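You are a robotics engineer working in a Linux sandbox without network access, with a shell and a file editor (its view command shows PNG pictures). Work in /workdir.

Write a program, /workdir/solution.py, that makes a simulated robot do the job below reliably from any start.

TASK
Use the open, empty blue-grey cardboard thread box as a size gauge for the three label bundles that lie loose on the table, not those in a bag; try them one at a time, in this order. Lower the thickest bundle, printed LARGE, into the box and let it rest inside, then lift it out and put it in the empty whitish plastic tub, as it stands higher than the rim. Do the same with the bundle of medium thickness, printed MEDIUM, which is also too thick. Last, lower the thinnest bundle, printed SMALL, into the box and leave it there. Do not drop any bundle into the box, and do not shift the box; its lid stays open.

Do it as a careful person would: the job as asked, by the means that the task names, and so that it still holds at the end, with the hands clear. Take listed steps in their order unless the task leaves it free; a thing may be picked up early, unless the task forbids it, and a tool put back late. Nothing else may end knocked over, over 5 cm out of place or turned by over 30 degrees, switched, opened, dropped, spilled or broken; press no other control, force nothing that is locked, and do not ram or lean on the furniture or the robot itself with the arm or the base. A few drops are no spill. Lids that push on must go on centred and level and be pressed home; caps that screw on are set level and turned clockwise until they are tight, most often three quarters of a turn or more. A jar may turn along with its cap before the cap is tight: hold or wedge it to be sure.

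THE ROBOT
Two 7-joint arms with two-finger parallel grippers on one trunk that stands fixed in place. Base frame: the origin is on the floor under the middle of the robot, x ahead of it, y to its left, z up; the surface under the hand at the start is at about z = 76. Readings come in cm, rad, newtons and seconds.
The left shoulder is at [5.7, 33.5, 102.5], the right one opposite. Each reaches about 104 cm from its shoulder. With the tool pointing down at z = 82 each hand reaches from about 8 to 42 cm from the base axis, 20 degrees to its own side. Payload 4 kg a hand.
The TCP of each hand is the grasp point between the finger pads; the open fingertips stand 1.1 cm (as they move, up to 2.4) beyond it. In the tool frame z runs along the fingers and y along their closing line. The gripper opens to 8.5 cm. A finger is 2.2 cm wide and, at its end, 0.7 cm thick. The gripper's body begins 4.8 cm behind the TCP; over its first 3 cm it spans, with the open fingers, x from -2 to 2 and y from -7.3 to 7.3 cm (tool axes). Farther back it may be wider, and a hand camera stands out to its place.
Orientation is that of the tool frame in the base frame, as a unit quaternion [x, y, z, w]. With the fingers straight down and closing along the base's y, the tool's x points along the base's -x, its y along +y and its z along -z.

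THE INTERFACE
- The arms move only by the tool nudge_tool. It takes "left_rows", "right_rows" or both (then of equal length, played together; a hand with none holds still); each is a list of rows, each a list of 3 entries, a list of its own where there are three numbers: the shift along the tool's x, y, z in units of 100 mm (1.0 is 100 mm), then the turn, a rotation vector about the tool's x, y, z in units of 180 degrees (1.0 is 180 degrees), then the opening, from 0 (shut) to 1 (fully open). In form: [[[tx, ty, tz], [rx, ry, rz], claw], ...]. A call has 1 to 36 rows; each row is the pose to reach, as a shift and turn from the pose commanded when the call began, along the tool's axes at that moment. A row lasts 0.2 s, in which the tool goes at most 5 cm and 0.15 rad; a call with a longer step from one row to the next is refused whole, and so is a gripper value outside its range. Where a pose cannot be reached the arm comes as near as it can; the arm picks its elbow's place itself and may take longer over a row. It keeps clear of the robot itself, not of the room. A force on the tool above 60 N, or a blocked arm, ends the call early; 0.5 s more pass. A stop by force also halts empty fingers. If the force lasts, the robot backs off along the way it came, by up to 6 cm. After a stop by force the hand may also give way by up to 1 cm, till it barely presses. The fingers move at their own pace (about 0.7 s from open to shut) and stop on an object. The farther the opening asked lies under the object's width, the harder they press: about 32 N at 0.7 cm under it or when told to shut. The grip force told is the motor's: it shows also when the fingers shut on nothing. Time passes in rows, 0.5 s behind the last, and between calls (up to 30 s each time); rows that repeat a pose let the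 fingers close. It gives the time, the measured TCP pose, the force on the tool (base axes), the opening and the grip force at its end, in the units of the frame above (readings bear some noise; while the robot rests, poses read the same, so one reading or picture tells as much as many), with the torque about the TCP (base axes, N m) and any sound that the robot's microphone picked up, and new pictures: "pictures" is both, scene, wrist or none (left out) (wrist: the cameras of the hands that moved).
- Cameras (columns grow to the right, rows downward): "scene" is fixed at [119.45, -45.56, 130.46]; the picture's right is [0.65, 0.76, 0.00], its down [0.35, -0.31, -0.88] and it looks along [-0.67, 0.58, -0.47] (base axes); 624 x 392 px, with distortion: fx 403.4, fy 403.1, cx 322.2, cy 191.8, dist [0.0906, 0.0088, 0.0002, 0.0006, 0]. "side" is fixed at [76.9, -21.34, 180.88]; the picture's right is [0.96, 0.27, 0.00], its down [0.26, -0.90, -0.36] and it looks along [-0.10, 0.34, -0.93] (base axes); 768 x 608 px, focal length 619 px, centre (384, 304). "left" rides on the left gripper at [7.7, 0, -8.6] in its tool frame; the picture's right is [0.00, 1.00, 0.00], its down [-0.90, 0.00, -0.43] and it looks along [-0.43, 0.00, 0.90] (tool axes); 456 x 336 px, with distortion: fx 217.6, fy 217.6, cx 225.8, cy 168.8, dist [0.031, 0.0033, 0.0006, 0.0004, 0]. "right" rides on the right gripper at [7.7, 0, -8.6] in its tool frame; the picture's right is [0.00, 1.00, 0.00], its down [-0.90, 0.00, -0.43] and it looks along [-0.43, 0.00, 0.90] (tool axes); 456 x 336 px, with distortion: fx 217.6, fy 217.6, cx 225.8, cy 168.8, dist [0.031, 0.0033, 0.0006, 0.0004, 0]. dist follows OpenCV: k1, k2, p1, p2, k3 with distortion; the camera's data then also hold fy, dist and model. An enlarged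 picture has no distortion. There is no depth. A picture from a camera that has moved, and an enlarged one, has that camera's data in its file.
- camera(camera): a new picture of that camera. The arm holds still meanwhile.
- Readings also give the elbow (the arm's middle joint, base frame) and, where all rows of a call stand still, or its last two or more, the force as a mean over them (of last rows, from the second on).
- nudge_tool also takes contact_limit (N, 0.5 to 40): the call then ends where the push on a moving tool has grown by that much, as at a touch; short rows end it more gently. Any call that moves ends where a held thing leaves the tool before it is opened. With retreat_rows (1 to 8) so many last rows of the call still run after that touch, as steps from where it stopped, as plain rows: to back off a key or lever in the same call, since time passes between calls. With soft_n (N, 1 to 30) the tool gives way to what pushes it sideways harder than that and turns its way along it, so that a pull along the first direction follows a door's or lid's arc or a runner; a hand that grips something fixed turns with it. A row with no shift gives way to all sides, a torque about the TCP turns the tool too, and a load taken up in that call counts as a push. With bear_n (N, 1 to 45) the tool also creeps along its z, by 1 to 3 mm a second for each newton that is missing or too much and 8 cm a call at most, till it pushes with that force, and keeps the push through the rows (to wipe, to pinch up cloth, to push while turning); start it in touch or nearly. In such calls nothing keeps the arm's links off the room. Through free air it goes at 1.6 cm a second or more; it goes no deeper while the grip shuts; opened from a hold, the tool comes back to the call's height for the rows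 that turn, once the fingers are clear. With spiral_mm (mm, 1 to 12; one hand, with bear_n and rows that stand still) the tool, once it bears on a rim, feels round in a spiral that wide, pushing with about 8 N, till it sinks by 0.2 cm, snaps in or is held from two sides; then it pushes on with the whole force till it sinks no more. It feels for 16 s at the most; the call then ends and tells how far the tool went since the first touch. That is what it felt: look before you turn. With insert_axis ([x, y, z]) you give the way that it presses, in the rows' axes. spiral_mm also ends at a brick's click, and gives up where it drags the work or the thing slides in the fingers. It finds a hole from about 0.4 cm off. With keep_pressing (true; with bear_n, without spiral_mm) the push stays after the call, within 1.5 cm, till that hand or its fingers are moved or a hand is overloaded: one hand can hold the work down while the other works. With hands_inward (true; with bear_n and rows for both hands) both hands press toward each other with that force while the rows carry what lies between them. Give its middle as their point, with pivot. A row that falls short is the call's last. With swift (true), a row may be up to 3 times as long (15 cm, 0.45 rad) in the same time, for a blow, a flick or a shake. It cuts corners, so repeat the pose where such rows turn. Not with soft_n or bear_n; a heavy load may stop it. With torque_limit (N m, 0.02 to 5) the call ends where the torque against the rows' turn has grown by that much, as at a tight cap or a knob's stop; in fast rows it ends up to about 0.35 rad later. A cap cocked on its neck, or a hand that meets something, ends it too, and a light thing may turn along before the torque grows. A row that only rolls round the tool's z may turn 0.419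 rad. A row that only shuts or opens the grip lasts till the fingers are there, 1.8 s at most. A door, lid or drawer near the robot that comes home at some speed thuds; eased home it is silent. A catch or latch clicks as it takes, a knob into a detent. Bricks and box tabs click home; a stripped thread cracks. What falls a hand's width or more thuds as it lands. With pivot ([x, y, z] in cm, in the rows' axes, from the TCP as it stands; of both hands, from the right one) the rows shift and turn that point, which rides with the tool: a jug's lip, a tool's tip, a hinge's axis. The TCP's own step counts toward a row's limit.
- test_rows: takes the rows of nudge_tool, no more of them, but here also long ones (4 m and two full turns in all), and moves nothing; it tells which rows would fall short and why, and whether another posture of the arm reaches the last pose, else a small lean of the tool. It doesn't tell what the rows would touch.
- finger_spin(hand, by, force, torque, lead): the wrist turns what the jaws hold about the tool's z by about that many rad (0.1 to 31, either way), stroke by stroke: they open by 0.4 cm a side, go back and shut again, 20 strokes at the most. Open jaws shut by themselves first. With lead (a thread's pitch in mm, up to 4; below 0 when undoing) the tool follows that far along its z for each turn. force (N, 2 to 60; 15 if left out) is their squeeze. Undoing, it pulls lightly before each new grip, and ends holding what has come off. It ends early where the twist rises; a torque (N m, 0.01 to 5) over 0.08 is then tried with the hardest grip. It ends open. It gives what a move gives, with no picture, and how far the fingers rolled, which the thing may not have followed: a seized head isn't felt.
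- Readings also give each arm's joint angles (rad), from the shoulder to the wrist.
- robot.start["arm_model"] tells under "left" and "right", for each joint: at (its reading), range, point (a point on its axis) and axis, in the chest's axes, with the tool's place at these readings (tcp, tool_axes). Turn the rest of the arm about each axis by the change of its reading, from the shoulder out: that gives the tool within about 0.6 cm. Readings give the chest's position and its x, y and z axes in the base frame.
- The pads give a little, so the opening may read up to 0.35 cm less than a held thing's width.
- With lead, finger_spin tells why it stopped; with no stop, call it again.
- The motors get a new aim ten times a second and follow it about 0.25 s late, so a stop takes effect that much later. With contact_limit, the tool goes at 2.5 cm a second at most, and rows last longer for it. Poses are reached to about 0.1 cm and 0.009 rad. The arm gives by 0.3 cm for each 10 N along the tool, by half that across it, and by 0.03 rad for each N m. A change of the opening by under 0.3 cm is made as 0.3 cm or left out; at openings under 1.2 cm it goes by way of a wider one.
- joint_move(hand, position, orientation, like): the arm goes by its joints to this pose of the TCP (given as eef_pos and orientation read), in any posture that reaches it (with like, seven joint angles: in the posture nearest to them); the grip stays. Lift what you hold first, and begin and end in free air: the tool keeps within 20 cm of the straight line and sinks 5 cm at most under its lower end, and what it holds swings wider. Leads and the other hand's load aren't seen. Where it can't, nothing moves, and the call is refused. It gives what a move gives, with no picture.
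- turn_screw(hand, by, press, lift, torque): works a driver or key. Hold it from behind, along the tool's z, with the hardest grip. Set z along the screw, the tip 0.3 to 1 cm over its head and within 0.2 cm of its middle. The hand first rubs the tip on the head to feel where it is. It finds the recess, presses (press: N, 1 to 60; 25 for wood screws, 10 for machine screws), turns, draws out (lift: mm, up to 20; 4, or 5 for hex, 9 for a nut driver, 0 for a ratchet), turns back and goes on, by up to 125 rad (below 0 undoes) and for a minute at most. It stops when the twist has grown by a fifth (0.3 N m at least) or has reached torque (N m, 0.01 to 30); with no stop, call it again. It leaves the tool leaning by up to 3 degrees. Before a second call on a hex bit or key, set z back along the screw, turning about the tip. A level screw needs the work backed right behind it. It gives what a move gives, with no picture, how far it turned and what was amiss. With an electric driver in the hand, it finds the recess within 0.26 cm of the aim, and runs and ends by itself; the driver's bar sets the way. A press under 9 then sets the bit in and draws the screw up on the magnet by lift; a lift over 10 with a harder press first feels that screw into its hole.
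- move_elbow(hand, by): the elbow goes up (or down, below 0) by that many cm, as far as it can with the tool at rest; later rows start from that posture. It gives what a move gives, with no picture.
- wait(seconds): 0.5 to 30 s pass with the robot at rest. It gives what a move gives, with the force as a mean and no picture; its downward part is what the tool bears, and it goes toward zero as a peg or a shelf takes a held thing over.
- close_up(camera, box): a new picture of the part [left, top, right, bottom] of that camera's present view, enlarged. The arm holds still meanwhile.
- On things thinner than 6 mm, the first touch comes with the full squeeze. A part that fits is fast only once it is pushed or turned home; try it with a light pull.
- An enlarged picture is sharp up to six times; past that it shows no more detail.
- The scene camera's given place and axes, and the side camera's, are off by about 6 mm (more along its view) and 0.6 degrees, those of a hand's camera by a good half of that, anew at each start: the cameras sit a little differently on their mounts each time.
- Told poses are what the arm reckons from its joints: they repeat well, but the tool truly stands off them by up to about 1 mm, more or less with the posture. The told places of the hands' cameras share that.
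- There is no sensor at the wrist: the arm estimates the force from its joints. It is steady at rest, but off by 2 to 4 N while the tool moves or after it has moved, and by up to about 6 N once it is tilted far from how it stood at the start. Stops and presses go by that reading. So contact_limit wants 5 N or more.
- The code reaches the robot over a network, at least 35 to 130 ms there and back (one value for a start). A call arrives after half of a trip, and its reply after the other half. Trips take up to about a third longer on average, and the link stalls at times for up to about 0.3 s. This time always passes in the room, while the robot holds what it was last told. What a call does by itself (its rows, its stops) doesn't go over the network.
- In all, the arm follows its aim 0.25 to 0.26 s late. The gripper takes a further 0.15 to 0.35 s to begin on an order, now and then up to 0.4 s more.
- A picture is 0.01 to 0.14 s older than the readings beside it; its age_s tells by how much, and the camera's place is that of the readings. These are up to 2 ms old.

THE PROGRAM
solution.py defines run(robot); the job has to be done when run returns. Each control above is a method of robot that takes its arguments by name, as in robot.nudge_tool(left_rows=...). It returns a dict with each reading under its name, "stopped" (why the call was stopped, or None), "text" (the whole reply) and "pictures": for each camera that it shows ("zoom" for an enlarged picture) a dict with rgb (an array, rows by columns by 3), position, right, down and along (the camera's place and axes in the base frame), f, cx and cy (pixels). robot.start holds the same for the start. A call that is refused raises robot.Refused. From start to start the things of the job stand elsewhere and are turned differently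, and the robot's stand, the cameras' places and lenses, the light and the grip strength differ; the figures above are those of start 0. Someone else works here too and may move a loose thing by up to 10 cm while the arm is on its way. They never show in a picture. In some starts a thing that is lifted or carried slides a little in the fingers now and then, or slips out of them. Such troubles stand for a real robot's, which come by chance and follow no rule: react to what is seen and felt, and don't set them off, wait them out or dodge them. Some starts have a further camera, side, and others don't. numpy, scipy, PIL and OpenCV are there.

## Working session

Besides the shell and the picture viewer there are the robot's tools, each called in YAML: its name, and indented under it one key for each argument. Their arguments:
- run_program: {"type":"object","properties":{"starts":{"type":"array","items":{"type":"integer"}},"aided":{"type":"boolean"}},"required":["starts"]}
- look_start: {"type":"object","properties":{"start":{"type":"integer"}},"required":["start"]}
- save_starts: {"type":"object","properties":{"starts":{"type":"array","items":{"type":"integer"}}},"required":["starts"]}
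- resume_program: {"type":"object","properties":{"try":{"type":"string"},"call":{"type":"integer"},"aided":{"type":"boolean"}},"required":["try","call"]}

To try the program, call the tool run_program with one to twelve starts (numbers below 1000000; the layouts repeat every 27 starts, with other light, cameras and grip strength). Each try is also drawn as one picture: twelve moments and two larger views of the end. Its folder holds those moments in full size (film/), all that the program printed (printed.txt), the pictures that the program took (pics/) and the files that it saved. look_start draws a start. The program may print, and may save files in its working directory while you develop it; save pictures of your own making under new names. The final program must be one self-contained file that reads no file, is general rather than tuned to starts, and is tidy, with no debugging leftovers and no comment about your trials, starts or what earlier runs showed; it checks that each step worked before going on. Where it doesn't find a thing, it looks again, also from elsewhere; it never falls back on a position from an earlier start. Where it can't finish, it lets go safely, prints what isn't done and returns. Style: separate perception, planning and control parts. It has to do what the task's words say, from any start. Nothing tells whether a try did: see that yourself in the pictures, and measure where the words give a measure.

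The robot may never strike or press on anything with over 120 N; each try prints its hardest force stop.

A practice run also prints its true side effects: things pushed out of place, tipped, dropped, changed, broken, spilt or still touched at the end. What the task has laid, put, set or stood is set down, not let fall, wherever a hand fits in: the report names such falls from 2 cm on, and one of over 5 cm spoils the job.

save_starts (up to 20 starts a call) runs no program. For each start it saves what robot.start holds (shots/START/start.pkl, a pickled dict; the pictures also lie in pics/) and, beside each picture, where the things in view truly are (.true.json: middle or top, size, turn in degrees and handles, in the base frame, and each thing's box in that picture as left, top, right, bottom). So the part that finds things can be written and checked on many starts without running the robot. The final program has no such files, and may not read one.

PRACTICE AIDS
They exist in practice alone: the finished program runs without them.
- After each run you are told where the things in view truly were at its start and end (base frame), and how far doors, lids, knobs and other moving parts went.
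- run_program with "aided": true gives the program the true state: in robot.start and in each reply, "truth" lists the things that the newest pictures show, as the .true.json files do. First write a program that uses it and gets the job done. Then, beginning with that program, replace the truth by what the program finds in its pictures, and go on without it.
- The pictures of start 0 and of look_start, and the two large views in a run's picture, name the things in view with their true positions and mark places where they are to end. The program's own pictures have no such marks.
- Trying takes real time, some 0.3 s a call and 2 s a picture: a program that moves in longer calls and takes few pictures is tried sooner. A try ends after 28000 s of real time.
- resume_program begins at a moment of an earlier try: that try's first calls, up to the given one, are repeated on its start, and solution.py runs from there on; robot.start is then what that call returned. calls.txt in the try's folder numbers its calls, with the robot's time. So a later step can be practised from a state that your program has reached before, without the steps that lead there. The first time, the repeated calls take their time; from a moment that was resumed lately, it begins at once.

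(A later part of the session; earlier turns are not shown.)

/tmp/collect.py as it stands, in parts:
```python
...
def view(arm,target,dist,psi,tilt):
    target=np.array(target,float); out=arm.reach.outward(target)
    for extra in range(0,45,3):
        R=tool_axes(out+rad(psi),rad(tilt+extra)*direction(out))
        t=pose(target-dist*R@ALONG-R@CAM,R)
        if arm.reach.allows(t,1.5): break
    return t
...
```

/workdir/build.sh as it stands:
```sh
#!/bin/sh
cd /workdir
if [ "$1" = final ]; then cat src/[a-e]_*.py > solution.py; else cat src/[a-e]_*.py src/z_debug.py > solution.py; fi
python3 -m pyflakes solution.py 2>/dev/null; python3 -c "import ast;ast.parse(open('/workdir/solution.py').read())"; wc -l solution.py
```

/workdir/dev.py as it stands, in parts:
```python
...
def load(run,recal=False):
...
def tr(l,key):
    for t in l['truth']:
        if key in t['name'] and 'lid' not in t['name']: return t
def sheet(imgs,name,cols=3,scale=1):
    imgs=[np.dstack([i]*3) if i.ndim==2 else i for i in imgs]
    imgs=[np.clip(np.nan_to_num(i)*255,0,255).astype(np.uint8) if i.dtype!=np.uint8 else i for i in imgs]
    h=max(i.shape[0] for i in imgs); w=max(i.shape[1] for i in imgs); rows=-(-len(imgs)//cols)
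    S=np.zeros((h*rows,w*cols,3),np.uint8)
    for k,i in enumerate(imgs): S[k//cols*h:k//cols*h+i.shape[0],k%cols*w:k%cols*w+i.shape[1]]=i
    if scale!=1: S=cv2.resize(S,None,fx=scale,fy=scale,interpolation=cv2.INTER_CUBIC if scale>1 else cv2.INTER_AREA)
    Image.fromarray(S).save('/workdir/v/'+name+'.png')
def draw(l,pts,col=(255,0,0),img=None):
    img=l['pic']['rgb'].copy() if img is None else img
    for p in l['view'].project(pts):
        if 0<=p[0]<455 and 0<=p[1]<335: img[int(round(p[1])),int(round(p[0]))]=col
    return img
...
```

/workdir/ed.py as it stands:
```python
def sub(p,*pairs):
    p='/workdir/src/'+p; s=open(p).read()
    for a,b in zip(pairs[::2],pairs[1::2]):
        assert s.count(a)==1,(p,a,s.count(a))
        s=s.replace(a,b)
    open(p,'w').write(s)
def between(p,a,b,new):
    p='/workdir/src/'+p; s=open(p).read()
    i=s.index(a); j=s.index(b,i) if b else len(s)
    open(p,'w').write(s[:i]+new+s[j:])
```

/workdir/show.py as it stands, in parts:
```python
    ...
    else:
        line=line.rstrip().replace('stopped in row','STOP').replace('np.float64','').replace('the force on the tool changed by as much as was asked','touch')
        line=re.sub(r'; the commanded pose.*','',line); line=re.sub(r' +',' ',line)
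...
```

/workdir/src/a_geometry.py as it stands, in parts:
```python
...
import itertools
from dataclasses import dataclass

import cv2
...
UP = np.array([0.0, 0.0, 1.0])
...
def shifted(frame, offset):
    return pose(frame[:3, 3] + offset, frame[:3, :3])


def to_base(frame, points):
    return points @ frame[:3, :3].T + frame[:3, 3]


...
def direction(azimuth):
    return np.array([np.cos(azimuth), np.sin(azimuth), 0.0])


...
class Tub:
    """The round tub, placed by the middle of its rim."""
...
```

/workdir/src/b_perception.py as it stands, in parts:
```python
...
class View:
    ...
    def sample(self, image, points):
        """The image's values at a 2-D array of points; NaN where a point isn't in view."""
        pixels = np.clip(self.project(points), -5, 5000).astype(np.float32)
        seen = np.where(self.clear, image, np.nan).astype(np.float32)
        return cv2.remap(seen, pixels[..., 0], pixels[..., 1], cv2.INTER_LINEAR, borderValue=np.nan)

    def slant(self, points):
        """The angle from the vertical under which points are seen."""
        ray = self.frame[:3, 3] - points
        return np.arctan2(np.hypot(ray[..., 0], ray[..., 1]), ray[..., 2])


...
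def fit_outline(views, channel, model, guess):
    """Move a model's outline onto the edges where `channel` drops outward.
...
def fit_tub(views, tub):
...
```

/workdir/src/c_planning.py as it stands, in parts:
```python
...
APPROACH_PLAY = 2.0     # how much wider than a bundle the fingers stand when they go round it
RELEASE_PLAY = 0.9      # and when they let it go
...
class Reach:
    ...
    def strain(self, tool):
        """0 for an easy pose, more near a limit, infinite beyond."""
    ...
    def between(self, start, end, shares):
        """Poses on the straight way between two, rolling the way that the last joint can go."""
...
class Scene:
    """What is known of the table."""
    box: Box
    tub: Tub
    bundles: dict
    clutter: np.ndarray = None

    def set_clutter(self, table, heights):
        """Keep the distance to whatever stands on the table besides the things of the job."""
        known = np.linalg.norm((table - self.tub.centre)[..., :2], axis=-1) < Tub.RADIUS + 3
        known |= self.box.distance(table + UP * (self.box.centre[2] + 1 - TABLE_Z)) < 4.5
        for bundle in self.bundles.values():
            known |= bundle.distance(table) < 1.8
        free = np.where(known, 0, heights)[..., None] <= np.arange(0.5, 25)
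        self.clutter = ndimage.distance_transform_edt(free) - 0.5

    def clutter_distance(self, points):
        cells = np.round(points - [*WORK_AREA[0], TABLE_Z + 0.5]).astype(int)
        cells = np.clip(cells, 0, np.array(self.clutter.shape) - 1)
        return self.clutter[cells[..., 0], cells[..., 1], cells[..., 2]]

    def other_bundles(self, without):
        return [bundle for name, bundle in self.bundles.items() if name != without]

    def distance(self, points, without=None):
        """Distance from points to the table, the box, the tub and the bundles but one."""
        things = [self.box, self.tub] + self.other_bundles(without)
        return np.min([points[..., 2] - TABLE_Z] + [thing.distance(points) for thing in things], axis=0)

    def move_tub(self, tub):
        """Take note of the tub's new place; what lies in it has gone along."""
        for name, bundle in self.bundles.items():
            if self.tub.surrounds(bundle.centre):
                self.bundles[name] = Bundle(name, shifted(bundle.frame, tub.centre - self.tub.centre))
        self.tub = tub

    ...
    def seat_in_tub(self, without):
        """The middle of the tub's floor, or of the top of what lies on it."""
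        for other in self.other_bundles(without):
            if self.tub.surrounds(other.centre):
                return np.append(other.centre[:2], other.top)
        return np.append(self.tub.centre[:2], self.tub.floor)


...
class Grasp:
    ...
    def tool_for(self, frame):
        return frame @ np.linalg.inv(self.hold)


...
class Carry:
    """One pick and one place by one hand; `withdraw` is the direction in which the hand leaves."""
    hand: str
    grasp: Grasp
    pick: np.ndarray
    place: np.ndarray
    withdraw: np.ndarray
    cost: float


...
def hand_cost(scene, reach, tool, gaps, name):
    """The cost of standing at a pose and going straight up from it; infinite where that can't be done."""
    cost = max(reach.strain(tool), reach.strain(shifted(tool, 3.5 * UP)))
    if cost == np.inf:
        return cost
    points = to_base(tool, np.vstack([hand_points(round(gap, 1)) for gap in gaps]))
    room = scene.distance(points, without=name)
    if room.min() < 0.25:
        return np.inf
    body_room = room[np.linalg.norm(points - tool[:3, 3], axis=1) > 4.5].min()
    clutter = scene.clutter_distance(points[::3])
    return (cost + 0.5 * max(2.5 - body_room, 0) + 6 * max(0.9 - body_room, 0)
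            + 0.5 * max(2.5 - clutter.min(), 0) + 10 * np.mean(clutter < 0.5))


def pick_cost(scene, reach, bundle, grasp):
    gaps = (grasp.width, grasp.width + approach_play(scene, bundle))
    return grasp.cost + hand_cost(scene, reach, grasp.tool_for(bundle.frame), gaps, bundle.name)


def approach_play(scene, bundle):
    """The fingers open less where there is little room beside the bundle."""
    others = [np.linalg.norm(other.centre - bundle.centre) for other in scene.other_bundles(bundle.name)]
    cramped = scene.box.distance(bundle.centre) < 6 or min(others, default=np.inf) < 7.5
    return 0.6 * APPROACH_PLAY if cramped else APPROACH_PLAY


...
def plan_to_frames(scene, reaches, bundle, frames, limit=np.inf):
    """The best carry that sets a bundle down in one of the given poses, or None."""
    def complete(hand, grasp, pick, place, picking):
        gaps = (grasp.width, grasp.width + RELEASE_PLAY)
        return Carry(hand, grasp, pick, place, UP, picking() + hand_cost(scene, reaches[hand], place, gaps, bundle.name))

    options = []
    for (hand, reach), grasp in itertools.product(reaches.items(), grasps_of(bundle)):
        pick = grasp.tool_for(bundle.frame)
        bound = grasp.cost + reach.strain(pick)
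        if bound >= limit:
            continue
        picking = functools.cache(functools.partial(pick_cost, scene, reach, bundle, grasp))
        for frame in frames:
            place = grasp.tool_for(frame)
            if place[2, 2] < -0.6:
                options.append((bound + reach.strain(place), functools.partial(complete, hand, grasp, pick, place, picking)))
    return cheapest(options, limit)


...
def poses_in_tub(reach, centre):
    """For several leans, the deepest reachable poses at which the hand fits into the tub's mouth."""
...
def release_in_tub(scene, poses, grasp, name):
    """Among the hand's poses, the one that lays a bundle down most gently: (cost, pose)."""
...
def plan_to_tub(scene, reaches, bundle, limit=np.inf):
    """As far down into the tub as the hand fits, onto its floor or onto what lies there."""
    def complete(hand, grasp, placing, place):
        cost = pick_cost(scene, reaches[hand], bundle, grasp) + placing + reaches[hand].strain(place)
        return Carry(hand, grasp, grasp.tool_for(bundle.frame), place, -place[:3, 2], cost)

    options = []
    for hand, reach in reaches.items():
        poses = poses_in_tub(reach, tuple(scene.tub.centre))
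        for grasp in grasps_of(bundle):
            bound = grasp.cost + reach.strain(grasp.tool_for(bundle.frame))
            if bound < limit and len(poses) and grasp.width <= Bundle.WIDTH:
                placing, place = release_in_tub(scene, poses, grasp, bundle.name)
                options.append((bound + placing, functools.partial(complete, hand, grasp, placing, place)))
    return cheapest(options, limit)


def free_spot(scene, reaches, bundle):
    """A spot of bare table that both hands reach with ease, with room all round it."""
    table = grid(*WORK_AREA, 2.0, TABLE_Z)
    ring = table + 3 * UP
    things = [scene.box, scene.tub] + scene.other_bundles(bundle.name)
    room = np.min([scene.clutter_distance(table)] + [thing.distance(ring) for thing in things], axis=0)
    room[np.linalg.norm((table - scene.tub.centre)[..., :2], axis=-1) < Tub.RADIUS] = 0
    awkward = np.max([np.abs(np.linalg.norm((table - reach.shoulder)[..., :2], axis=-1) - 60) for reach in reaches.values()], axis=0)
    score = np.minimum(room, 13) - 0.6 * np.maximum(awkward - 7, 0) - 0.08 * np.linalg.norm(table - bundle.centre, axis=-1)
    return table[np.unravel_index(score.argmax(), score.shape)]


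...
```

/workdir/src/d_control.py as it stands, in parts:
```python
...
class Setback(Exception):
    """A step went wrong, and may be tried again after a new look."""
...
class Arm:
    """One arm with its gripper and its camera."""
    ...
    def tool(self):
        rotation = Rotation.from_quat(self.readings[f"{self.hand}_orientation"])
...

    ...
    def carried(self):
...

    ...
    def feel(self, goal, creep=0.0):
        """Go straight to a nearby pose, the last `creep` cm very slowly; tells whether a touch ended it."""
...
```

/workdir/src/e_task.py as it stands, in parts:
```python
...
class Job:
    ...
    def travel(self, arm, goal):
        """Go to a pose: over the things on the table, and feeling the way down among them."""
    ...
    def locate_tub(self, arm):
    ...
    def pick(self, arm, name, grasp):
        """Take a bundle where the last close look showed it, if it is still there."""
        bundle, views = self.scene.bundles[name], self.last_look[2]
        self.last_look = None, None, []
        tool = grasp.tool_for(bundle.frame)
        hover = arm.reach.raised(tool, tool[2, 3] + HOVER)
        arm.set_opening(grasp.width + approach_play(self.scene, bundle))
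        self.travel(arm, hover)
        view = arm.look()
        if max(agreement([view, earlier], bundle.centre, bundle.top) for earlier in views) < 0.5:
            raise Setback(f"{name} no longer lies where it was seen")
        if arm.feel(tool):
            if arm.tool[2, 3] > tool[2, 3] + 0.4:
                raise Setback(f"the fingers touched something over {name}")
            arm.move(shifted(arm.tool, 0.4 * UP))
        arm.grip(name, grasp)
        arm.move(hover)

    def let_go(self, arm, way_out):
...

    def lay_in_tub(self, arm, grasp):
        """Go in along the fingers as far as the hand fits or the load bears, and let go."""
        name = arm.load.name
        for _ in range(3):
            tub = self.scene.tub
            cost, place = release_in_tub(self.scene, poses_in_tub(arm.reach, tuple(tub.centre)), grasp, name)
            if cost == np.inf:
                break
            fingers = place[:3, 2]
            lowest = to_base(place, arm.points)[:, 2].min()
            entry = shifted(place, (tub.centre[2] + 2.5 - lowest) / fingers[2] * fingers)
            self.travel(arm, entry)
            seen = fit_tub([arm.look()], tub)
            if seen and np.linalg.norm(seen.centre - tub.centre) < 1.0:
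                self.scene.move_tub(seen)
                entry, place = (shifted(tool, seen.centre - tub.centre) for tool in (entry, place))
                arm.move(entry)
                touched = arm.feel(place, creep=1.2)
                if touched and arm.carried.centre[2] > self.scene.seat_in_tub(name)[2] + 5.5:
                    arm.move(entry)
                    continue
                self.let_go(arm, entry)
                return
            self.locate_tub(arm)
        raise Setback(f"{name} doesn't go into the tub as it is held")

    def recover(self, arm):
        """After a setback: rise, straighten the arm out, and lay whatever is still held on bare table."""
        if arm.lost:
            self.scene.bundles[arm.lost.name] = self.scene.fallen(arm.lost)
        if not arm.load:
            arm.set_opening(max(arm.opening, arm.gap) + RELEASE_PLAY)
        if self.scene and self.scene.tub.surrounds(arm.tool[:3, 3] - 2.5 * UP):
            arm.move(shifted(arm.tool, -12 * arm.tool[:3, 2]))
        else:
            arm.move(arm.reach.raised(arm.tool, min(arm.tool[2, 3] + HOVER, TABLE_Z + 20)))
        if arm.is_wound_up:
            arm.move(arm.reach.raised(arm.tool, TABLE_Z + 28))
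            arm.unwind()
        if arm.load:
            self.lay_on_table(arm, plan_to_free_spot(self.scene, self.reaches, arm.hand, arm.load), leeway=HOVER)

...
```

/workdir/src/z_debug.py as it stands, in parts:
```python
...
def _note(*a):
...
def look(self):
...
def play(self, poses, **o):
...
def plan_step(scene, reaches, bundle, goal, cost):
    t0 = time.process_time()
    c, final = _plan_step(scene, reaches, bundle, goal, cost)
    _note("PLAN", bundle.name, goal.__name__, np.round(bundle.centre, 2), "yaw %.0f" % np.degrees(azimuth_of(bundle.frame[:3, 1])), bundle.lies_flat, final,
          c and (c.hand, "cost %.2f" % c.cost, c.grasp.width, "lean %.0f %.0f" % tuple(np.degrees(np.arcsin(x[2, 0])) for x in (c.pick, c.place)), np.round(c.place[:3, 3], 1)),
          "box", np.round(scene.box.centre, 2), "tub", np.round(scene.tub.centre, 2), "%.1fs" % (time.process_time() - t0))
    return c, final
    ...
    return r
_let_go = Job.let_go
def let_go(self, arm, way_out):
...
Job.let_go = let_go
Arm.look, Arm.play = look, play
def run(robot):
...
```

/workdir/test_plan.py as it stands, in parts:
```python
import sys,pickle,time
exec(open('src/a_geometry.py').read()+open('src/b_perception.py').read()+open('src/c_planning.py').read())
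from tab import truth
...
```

```bash
cd /workdir && cat > a_tmp.py <<'E'
from dev import *
imgs=[]
for s in (9,15,19,23):
    L=load(f'014_start{s}')
    for l in L:
        if l['tag'][-1]=='let_go':
            t=tr(l,'spare') or [tr(x,'spare') for x in L[:l['n']] if tr(x,'spare')][-1]
            c=np.array(t['centre'])+[0,0,5.9]
            ring=np.array([direction(a) for a in np.linspace(0,2*np.pi,150)])
            img=draw(l,c+7.35*ring); img=draw(l,c+6.2*ring-11.4*UP,(0,255,0),img)
            imgs.append(img)
            print(s,l['n'],l['load'][0],'fall',(to_base(l['tool']@l['load'][1],np.zeros(3))[2]-{'LARGE':78.0,'MEDIUM':80.8}[l['load'][0]]).round(2), fit_tub([l['view']],Tub(c)), l['view'].slant(c))
sheet(imgs[:6],'a',cols=3)
E
python3 a_tmp.py
```

```text
9 23 LARGE fall 1.71 None 0.9473544447655939
9 57 MEDIUM fall 0.13 None 0.8288289259224576
15 33 LARGE fall 1.54 None 0.9412152615395892
15 61 MEDIUM fall -0.02 None 0.9702053796862844
19 27 LARGE fall 1.77 None 0.8950456244493245
19 48 MEDIUM fall 0.38 None 0.8526502457102806
23 30 LARGE fall 2.82 Tub(centre=array([88.87, 12.7 , 87.82])) 0.5686245862510563
23 48 MEDIUM fall 1.36 Tub(centre=array([88.86, 12.71, 87.81])) 0.4450402659754384
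```

View /workdir/v/a.png

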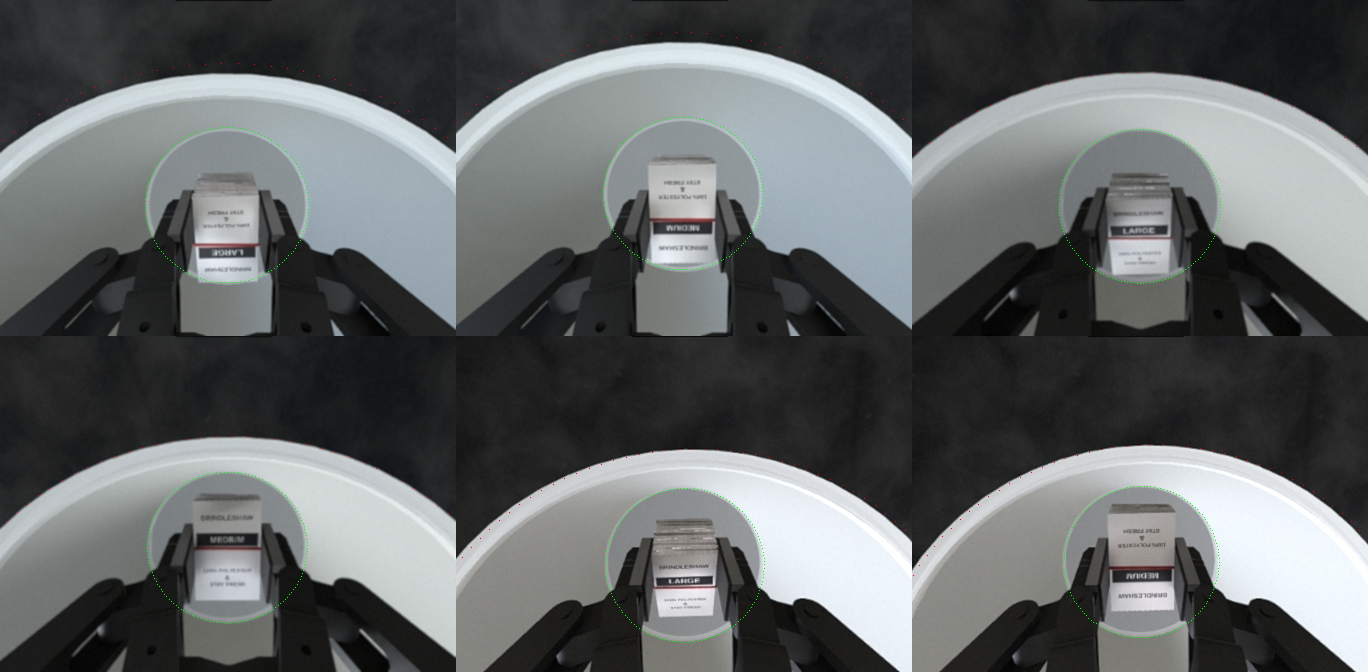

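```bash
cd /workdir && cat > a_tmp.py <<'E'
from dev import *
ring = np.array([direction(angle) for angle in np.linspace(0, 2 * np.pi, 48, endpoint=False)])
def fit(v,c):
    centre, share = fit_outline([v], lambda view: view.grey, lambda middle: (middle + Tub.RADIUS * ring, np.cross(UP, ring), ring), c)
    return np.round(centre-c,1), round(share,2)
def simple(v,c):
    inside=v.sample(v.grey,(c+ (Tub.RADIUS-1.2)*ring-0.5*UP)[None])[0]; outside=v.sample(v.grey,(c+(Tub.RADIUS+1.2)*ring)[None])[0]
    ok=np.isfinite(inside+outside)
    return ok.sum(), round(np.mean(inside[ok]>1.5*outside[ok]),2) if ok.any() else None
for s in (9,14,15,17,18,19,20,21,22,23):
    L=load(f'014_start{s}')
    for l in L:
        if l['tag'][-1]=='let_go':
            t=tr(l,'spare') or [tr(x,'spare') for x in L[:l['n']] if tr(x,'spare')][-1]
            c=np.array(t['centre'])+[0,0,5.9]
            print(s,l['n'],l['load'][0][0],'fall',(to_base(l['tool']@l['load'][1],np.zeros(3))[2]-{'LARGE':78.0,'MEDIUM':80.8}[l['load'][0]]).round(1),*fit(l['view'],c), simple(l['view'],c),[simple(l['view'],c+5*direction(a))[1] for a in np.arange(0,6.2,1.05)])
E
python3 a_tmp.py | sed 's/np.float64//g; s/np.int64//g'
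```

```text
9 23 L fall 1.7 [-0.1 -0.1 -0. ] 0.3 ((2), (1.0)) [None, None, (1.0), None, None, (1.0)]
9 57 M fall 0.1 [-0.2 -0.1  0. ] 0.37 ((2), (1.0)) [None, None, (1.0), None, None, (1.0)]
14 34 L fall 1.5 [-0.  -0.  -0.1] 0.27 ((4), (1.0)) [None, (1.0), None, None, (0.67), None]
14 48 M fall 0.5 [-0.1 -0.   0. ] 0.53 ((13), (1.0)) [(0.67), (0.67), (1.0), None, None, (0.8)]
15 33 L fall 1.5 [-0. -0. -0.] 0.27 ((6), (1.0)) [None, (1.0), None, None, (0.67), (1.0)]
15 61 M fall -0.0 [-0. -0.  0.] 0.33 ((6), (1.0)) [None, (1.0), None, None, (0.67), (0.67)]
17 30 L fall 2.5 [0.  0.1 0.1] 0.47 ((10), (1.0)) [(0.0), (0.67), (0.75), None, None, (0.6)]
17 51 M fall 0.4 [0.  0.1 0.1] 0.5 ((9), (1.0)) [(0.25), (0.67), (0.8), None, None, (0.8)]
18 34 L fall 1.6 [ 0.  -0.  -0.1] 0.23 ((1), (1.0)) [None, None, None, None, (0.0), None]
18 62 M fall 0.0 [ 0.  -0.   0.1] 0.2 ((0), None) [None, None, (0.0), None, (0.0), None]
19 27 L fall 1.8 [-0.   0.1  0. ] 0.37 ((7), (1.0)) [None, (1.0), (0.5), None, (0.5), (0.67)]
19 48 M fall 0.4 [-0.   0.1  0. ] 0.43 ((7), (1.0)) [None, (1.0), (0.33), None, (0.5), (0.67)]
20 26 L fall 2.0 [-0.1 -0.2  0.1] 0.37 ((7), (1.0)) [(0.0), (0.0), (0.75), None, None, (0.75)]
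20 40 M fall 0.2 [-0.1 -0.2  0.1] 0.4 ((9), (1.0)) [None, (0.5), (1.0), None, None, (0.8)]
21 27 L fall 2.2 [-0.  -0.   0.1] 0.5 ((13), (1.0)) [None, (0.75), (1.0), None, (0.75), (0.67)]
21 44 M fall 0.7 [ 0. -0.  0.] 0.5 ((12), (1.0)) [(0.0), (0.75), (1.0), None, (0.8), (0.67)]
22 27 L fall 2.2 [-0.1  0.   0. ] 0.57 ((14), (1.0)) [(0.0), (0.6), (1.0), None, (0.8), (0.43)]
22 45 M fall 0.9 [-0.1  0.  -0. ] 0.6 ((15), (1.0)) [(0.25), (1.0), (0.5), None, (0.8), (0.67)]
23 30 L fall 2.8 [-0. -0.  0.] 0.6 ((15), (1.0)) [(0.0), (0.38), (1.0), None, (0.8), (0.57)]
23 48 M fall 1.4 [-0.  0.  0.] 0.67 ((18), (1.0)) [(0.29), (0.36), (1.0), None, (0.57), (0.33)]
```

```bash
cd /workdir && cat > a_tmp.py <<'E'
from ed import *
sub('a_geometry.py','from dataclasses import dataclass\n','from dataclasses import dataclass, field\n')
sub('c_planning.py',
'''    clutter: np.ndarray = None
''','''    clutter: np.ndarray = None
    bumps: list = field(default_factory=list)   # grasp poses on the way to which the hand met something
''',
'''    """One pick and one place by one hand; `withdraw` is the direction in which the hand leaves."""
    hand: str
    grasp: Grasp
    pick: np.ndarray
    place: np.ndarray
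    withdraw: np.ndarray
    cost: float
''','''    """One pick and one place by one hand."""
    hand: str
    grasp: Grasp
    place: np.ndarray
    cost: float
''',
'''    return (cost + 0.5 * max(2.5 - body_room, 0) + 6 * max(0.9 - body_room, 0)
            + 0.5 * max(2.5 - clutter.min(), 0) + 10 * np.mean(clutter < 0.5))
''','''    return (cost + 0.5 * max(2.5 - body_room, 0) + 6 * max(0.9 - body_room, 0)
            + 0.8 * max(3 - clutter.min(), 0) + 20 * np.mean(clutter < 1))
''',
'''    gaps = (grasp.width, grasp.width + approach_play(scene, bundle))
    return grasp.cost + hand_cost(scene, reach, grasp.tool_for(bundle.frame), gaps, bundle.name)
''','''    tool = grasp.tool_for(bundle.frame)
    gaps = (grasp.width, grasp.width + approach_play(scene, bundle))
    bumps = sum(abs(bump[:3, 1] @ tool[:3, 1]) > 0.7 for bump in scene.bumps_near(bundle))
    return grasp.cost + 3 * bumps + hand_cost(scene, reach, tool, gaps, bundle.name)
''',
'''    others = [np.linalg.norm(other.centre - bundle.centre) for other in scene.other_bundles(bundle.name)]
    cramped = scene.box.distance(bundle.centre) < 6 or min(others, default=np.inf) < 7.5
    return 0.6 * APPROACH_PLAY if cramped else APPROACH_PLAY
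''','''    things = [scene.box, scene.tub] + scene.other_bundles(bundle.name)
    room = min([thing.distance(bundle.centre) for thing in things] + [scene.clutter_distance(bundle.centre)])
    return 0.6 * APPROACH_PLAY if room < 6 or scene.bumps_near(bundle) else APPROACH_PLAY
''',
'''    def other_bundles(self, without):
''','''    def bumps_near(self, bundle):
        return [bump for bump in self.bumps if np.linalg.norm(bump[:3, 3] - bundle.centre) < 4.5]

    def other_bundles(self, without):
''',
'''    def complete(hand, grasp, pick, place, picking):
        gaps = (grasp.width, grasp.width + RELEASE_PLAY)
        return Carry(hand, grasp, pick, place, UP, picking() + hand_cost(scene, reaches[hand], place, gaps, bundle.name))
''','''    def complete(hand, grasp, place, picking):
        gaps = (grasp.width, grasp.width + RELEASE_PLAY)
        return Carry(hand, grasp, place, picking() + hand_cost(scene, reaches[hand], place, gaps, bundle.name))
''',
'''        pick = grasp.tool_for(bundle.frame)
        bound = grasp.cost + reach.strain(pick)
''','''        bound = grasp.cost + reach.strain(grasp.tool_for(bundle.frame))
''',
'functools.partial(complete, hand, grasp, pick, place, picking)','functools.partial(complete, hand, grasp, place, picking)',
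'''        return Carry(hand, grasp, grasp.tool_for(bundle.frame), place, -place[:3, 2], cost)
''','''        return Carry(hand, grasp, place, cost)
''')
sub('e_task.py',
'''            if arm.tool[2, 3] > tool[2, 3] + 0.4:
                raise''','''            if arm.tool[2, 3] > tool[2, 3] + 0.4:
                self.scene.bumps.append(tool)
                raise''')
between('e_task.py','    def lay_in_tub(','    def recover(','''    def sees_tub_in_place(self, arm):
        """Whether one look from where the hand is shows the tub about where it was; takes note of its place."""
        seen = fit_tub([arm.look()], self.scene.tub)
        if not seen or np.linalg.norm(seen.centre - self.scene.tub.centre) > 1.0:
            return False
        self.scene.move_tub(seen)
        return True

    def lower_into_tub(self, arm, place):
        """Go in along the fingers as far as the hand fits or the load bears, and let go; tells if it got there."""
        planned, fingers = self.scene.tub.centre, place[:3, 2]
        depth = planned[2] - to_base(place, arm.points)[:, 2].min()
        entry, mouth = (shifted(place, (depth + rise) / fingers[2] * fingers) for rise in (2.5, -1.5))
        self.travel(arm, entry)
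        if not self.sees_tub_in_place(arm):
            return False
        entry, mouth, place = (shifted(tool, self.scene.tub.centre - planned) for tool in (entry, mouth, place))
        arm.move(entry)
        if not arm.feel(mouth) and self.sees_tub_in_place(arm):
            touched = arm.feel(place, creep=1.2)
            if not touched or arm.carried.centre[2] < self.scene.seat_in_tub(arm.load.name)[2] + 5.5:
                self.let_go(arm, entry)
                return True
        arm.move(entry)
        return False

    def lay_in_tub(self, arm, grasp):
        name = arm.load.name
        for _ in range(3):
            cost, place = release_in_tub(self.scene, poses_in_tub(arm.reach, tuple(self.scene.tub.centre)), grasp, name)
            if cost == np.inf:
                break
            if self.lower_into_tub(arm, place):
                return
            self.locate_tub(arm)
        raise Setback(f"{name} doesn't go into the tub as it is held")

''')
sub('z_debug.py','for x in (c.pick, c.place))','for x in (c.grasp.tool_for(bundle.frame), c.place))')
between('z_debug.py','_let_go = Job.let_go','Arm.look, Arm.play = look','''_fit_tub = fit_tub
def fit_tub(views, tub):
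    r = _fit_tub(views, tub)
    if len(views) == 1: _note("TUBFIT", r and np.round(r.centre - tub.centre, 2))
    return r
DROP = True
_move, _drops = Arm.move, []
def move(self, goal):
    if DROP and self.load and np.linalg.norm(goal[:3, 3] - self.tool[:3, 3]) > 4:
        if not _drops:
            _drops.extend([np.random.default_rng(int(abs(self.robot.start["left_eef_pos"][0]) * 1000)), 0, 0])
        _drops[1] += 1
        if _drops[2] < 2 and _drops[0].random() < 0.2:
            _drops[2] += 1
            _move(self, self.reach.between(self.tool, goal, [_drops[0].uniform(0.3, 1)])[0])
            self.robot.nudge_tool(**{self.hand + "_rows": [[[0, 0, 0], [0, 0, 0], (self.gap + 0.5) / 8.5]]})
            print("DROPPED", self.load.name, np.round(self.carried.centre, 1), "call", self.robot.calls)
            self.play([self.tool])
    _move(self, goal)
Arm.move = move
''')
E
python3 a_tmp.py && ./build.sh && cat test_plan.py | head -50
```

```text
1595 solution.py
import sys,pickle,time
exec(open('src/a_geometry.py').read()+open('src/b_perception.py').read()+open('src/c_planning.py').read())
from tab import truth
def scene_of(n):
    T=truth(n); s=pickle.load(open(f'shots/{n}/start.pkl','rb'))
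    B={}
    for k,t in T.items():
        if k.startswith('bundle'):
            nm=k.split()[3]; B[nm]=Bundle(nm,pose(t['centre'],turn(UP*rad(t['yaw']+90))))
    sc=Scene(box_at(np.append(np.array(T['top thread box']['centre'])+1.2*UP,rad(1))),Tub(np.array(T['spare tub']['centre'])+5.9*UP),B)
    tb=grid(*WORK_AREA,1.0,TABLE_Z); r=np.array(T['tied label rolls']['centre'])
    H=np.where(np.linalg.norm((tb-r)[...,:2],axis=-1)<6,12,0)+np.where(np.linalg.norm((tb-r-[18,-1,0])[...,:2],axis=-1)<12.5,6,0)
    sc.set_clutter(tb,H)
    return sc,{h:Reach.from_start(s,h) for h in SIDES}
def desc(c,sc,b,tub):
    z=c.grasp.hold; f=c.place@z
    lean=np.degrees(np.arcsin(c.pick[2,0]))
    s='%s%+.0f%s'%(c.hand[0],lean,'L' if c.grasp.width>4 else '')
    if tub: 
        sup=max([sc.tub.floor]+[o.top for o in sc.bundles.values() if o is not b and sc.tub.surrounds(o.centre)])
        s+=' t%.0f p%.0f fall%.1f low%.1f'%(np.degrees(np.arcsin(c.place[2,0])),np.degrees(np.arccos(min(1,abs(f[2,2])))),f[2,3]-b.half[2]-sup,to_base(f,block_corners(b.half))[:,2].min()-sup)
    return s
if __name__=='__main__':
  for n in map(int,sys.argv[1:]):
    sc,R=scene_of(n); t0=time.time(); out=''
    for nm in Bundle.THICKNESS:
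        out+=' | '+nm[0]+':'
        for goal in (plan_to_box,plan_to_tub)[:1 if nm=='SMALL' else 2]:
            for k in range(3):
                b=sc.bundles[nm]
                c,done=plan_step(sc,R,b,goal,1.2 if k==0 else 3)
                if c is None: out+=' NONE'; break
                out+=' '+desc(c,sc,b,done and goal is plan_to_tub)+(';' if done else '>')
                f=c.place@c.grasp.hold
                if done and goal is plan_to_tub: f=pose([f[0,3],f[1,3],sc.tub.floor+b.half[2]])
                sc.bundles[nm]=Bundle(nm,f)
                if done: break
    print(n,out,'%.0fs'%(time.time()-t0),flush=True)
```

```bash
cd /workdir && sed -i 's/(self.gap + 0.5) \/ 8.5/(self.gap + 0.7) \/ 8.5/' src/z_debug.py && sed -i 's/np.arcsin(c.pick\[2,0\])/np.arcsin(c.grasp.tool_for(b.frame)[2,0])/' test_plan.py && ./build.sh && timeout 500 python3 test_plan.py 0 9 14 22 24 25
```

```text
1595 solution.py
0  | L: r+22; r+15> l-7 t10 p18 fall1.4 low0.7; | M: r+15; r+15> l+7 t10 p2 fall0.2 low0.1; | S: r+15; 2s
9  | L: r+8; r+8 t15 p8 fall1.8 low1.5; | M: r+7; r+15 t15 p0 fall0.1 low0.1; | S: r+8; 1s
14  | L: r+7; r+8> l+0 t5 p5 fall1.6 low1.3; | M: r+7; r+8 t20 p13 fall0.6 low0.0; | S: r+8; 2s
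22  | L: r+15; r+15> l-7 t25 p32 fall2.2 low0.9; | M: r+15; r+15> l+7 t25 p18 fall0.8 low0.0; | S: r+15; 2s
24  | L: r+23L> r+15; r+15> l+0 t10 p10 fall1.4 low0.9; | M: r+15; r+15 t25 p10 fall0.8 low0.3; | S: r+15; 4s
25  | L: r+15; r+15> l+0 t10 p10 fall1.4 low0.9; | M: r+15; r+15> l+7 t10 p2 fall0.2 low0.1; | S: r+15; 2s
```

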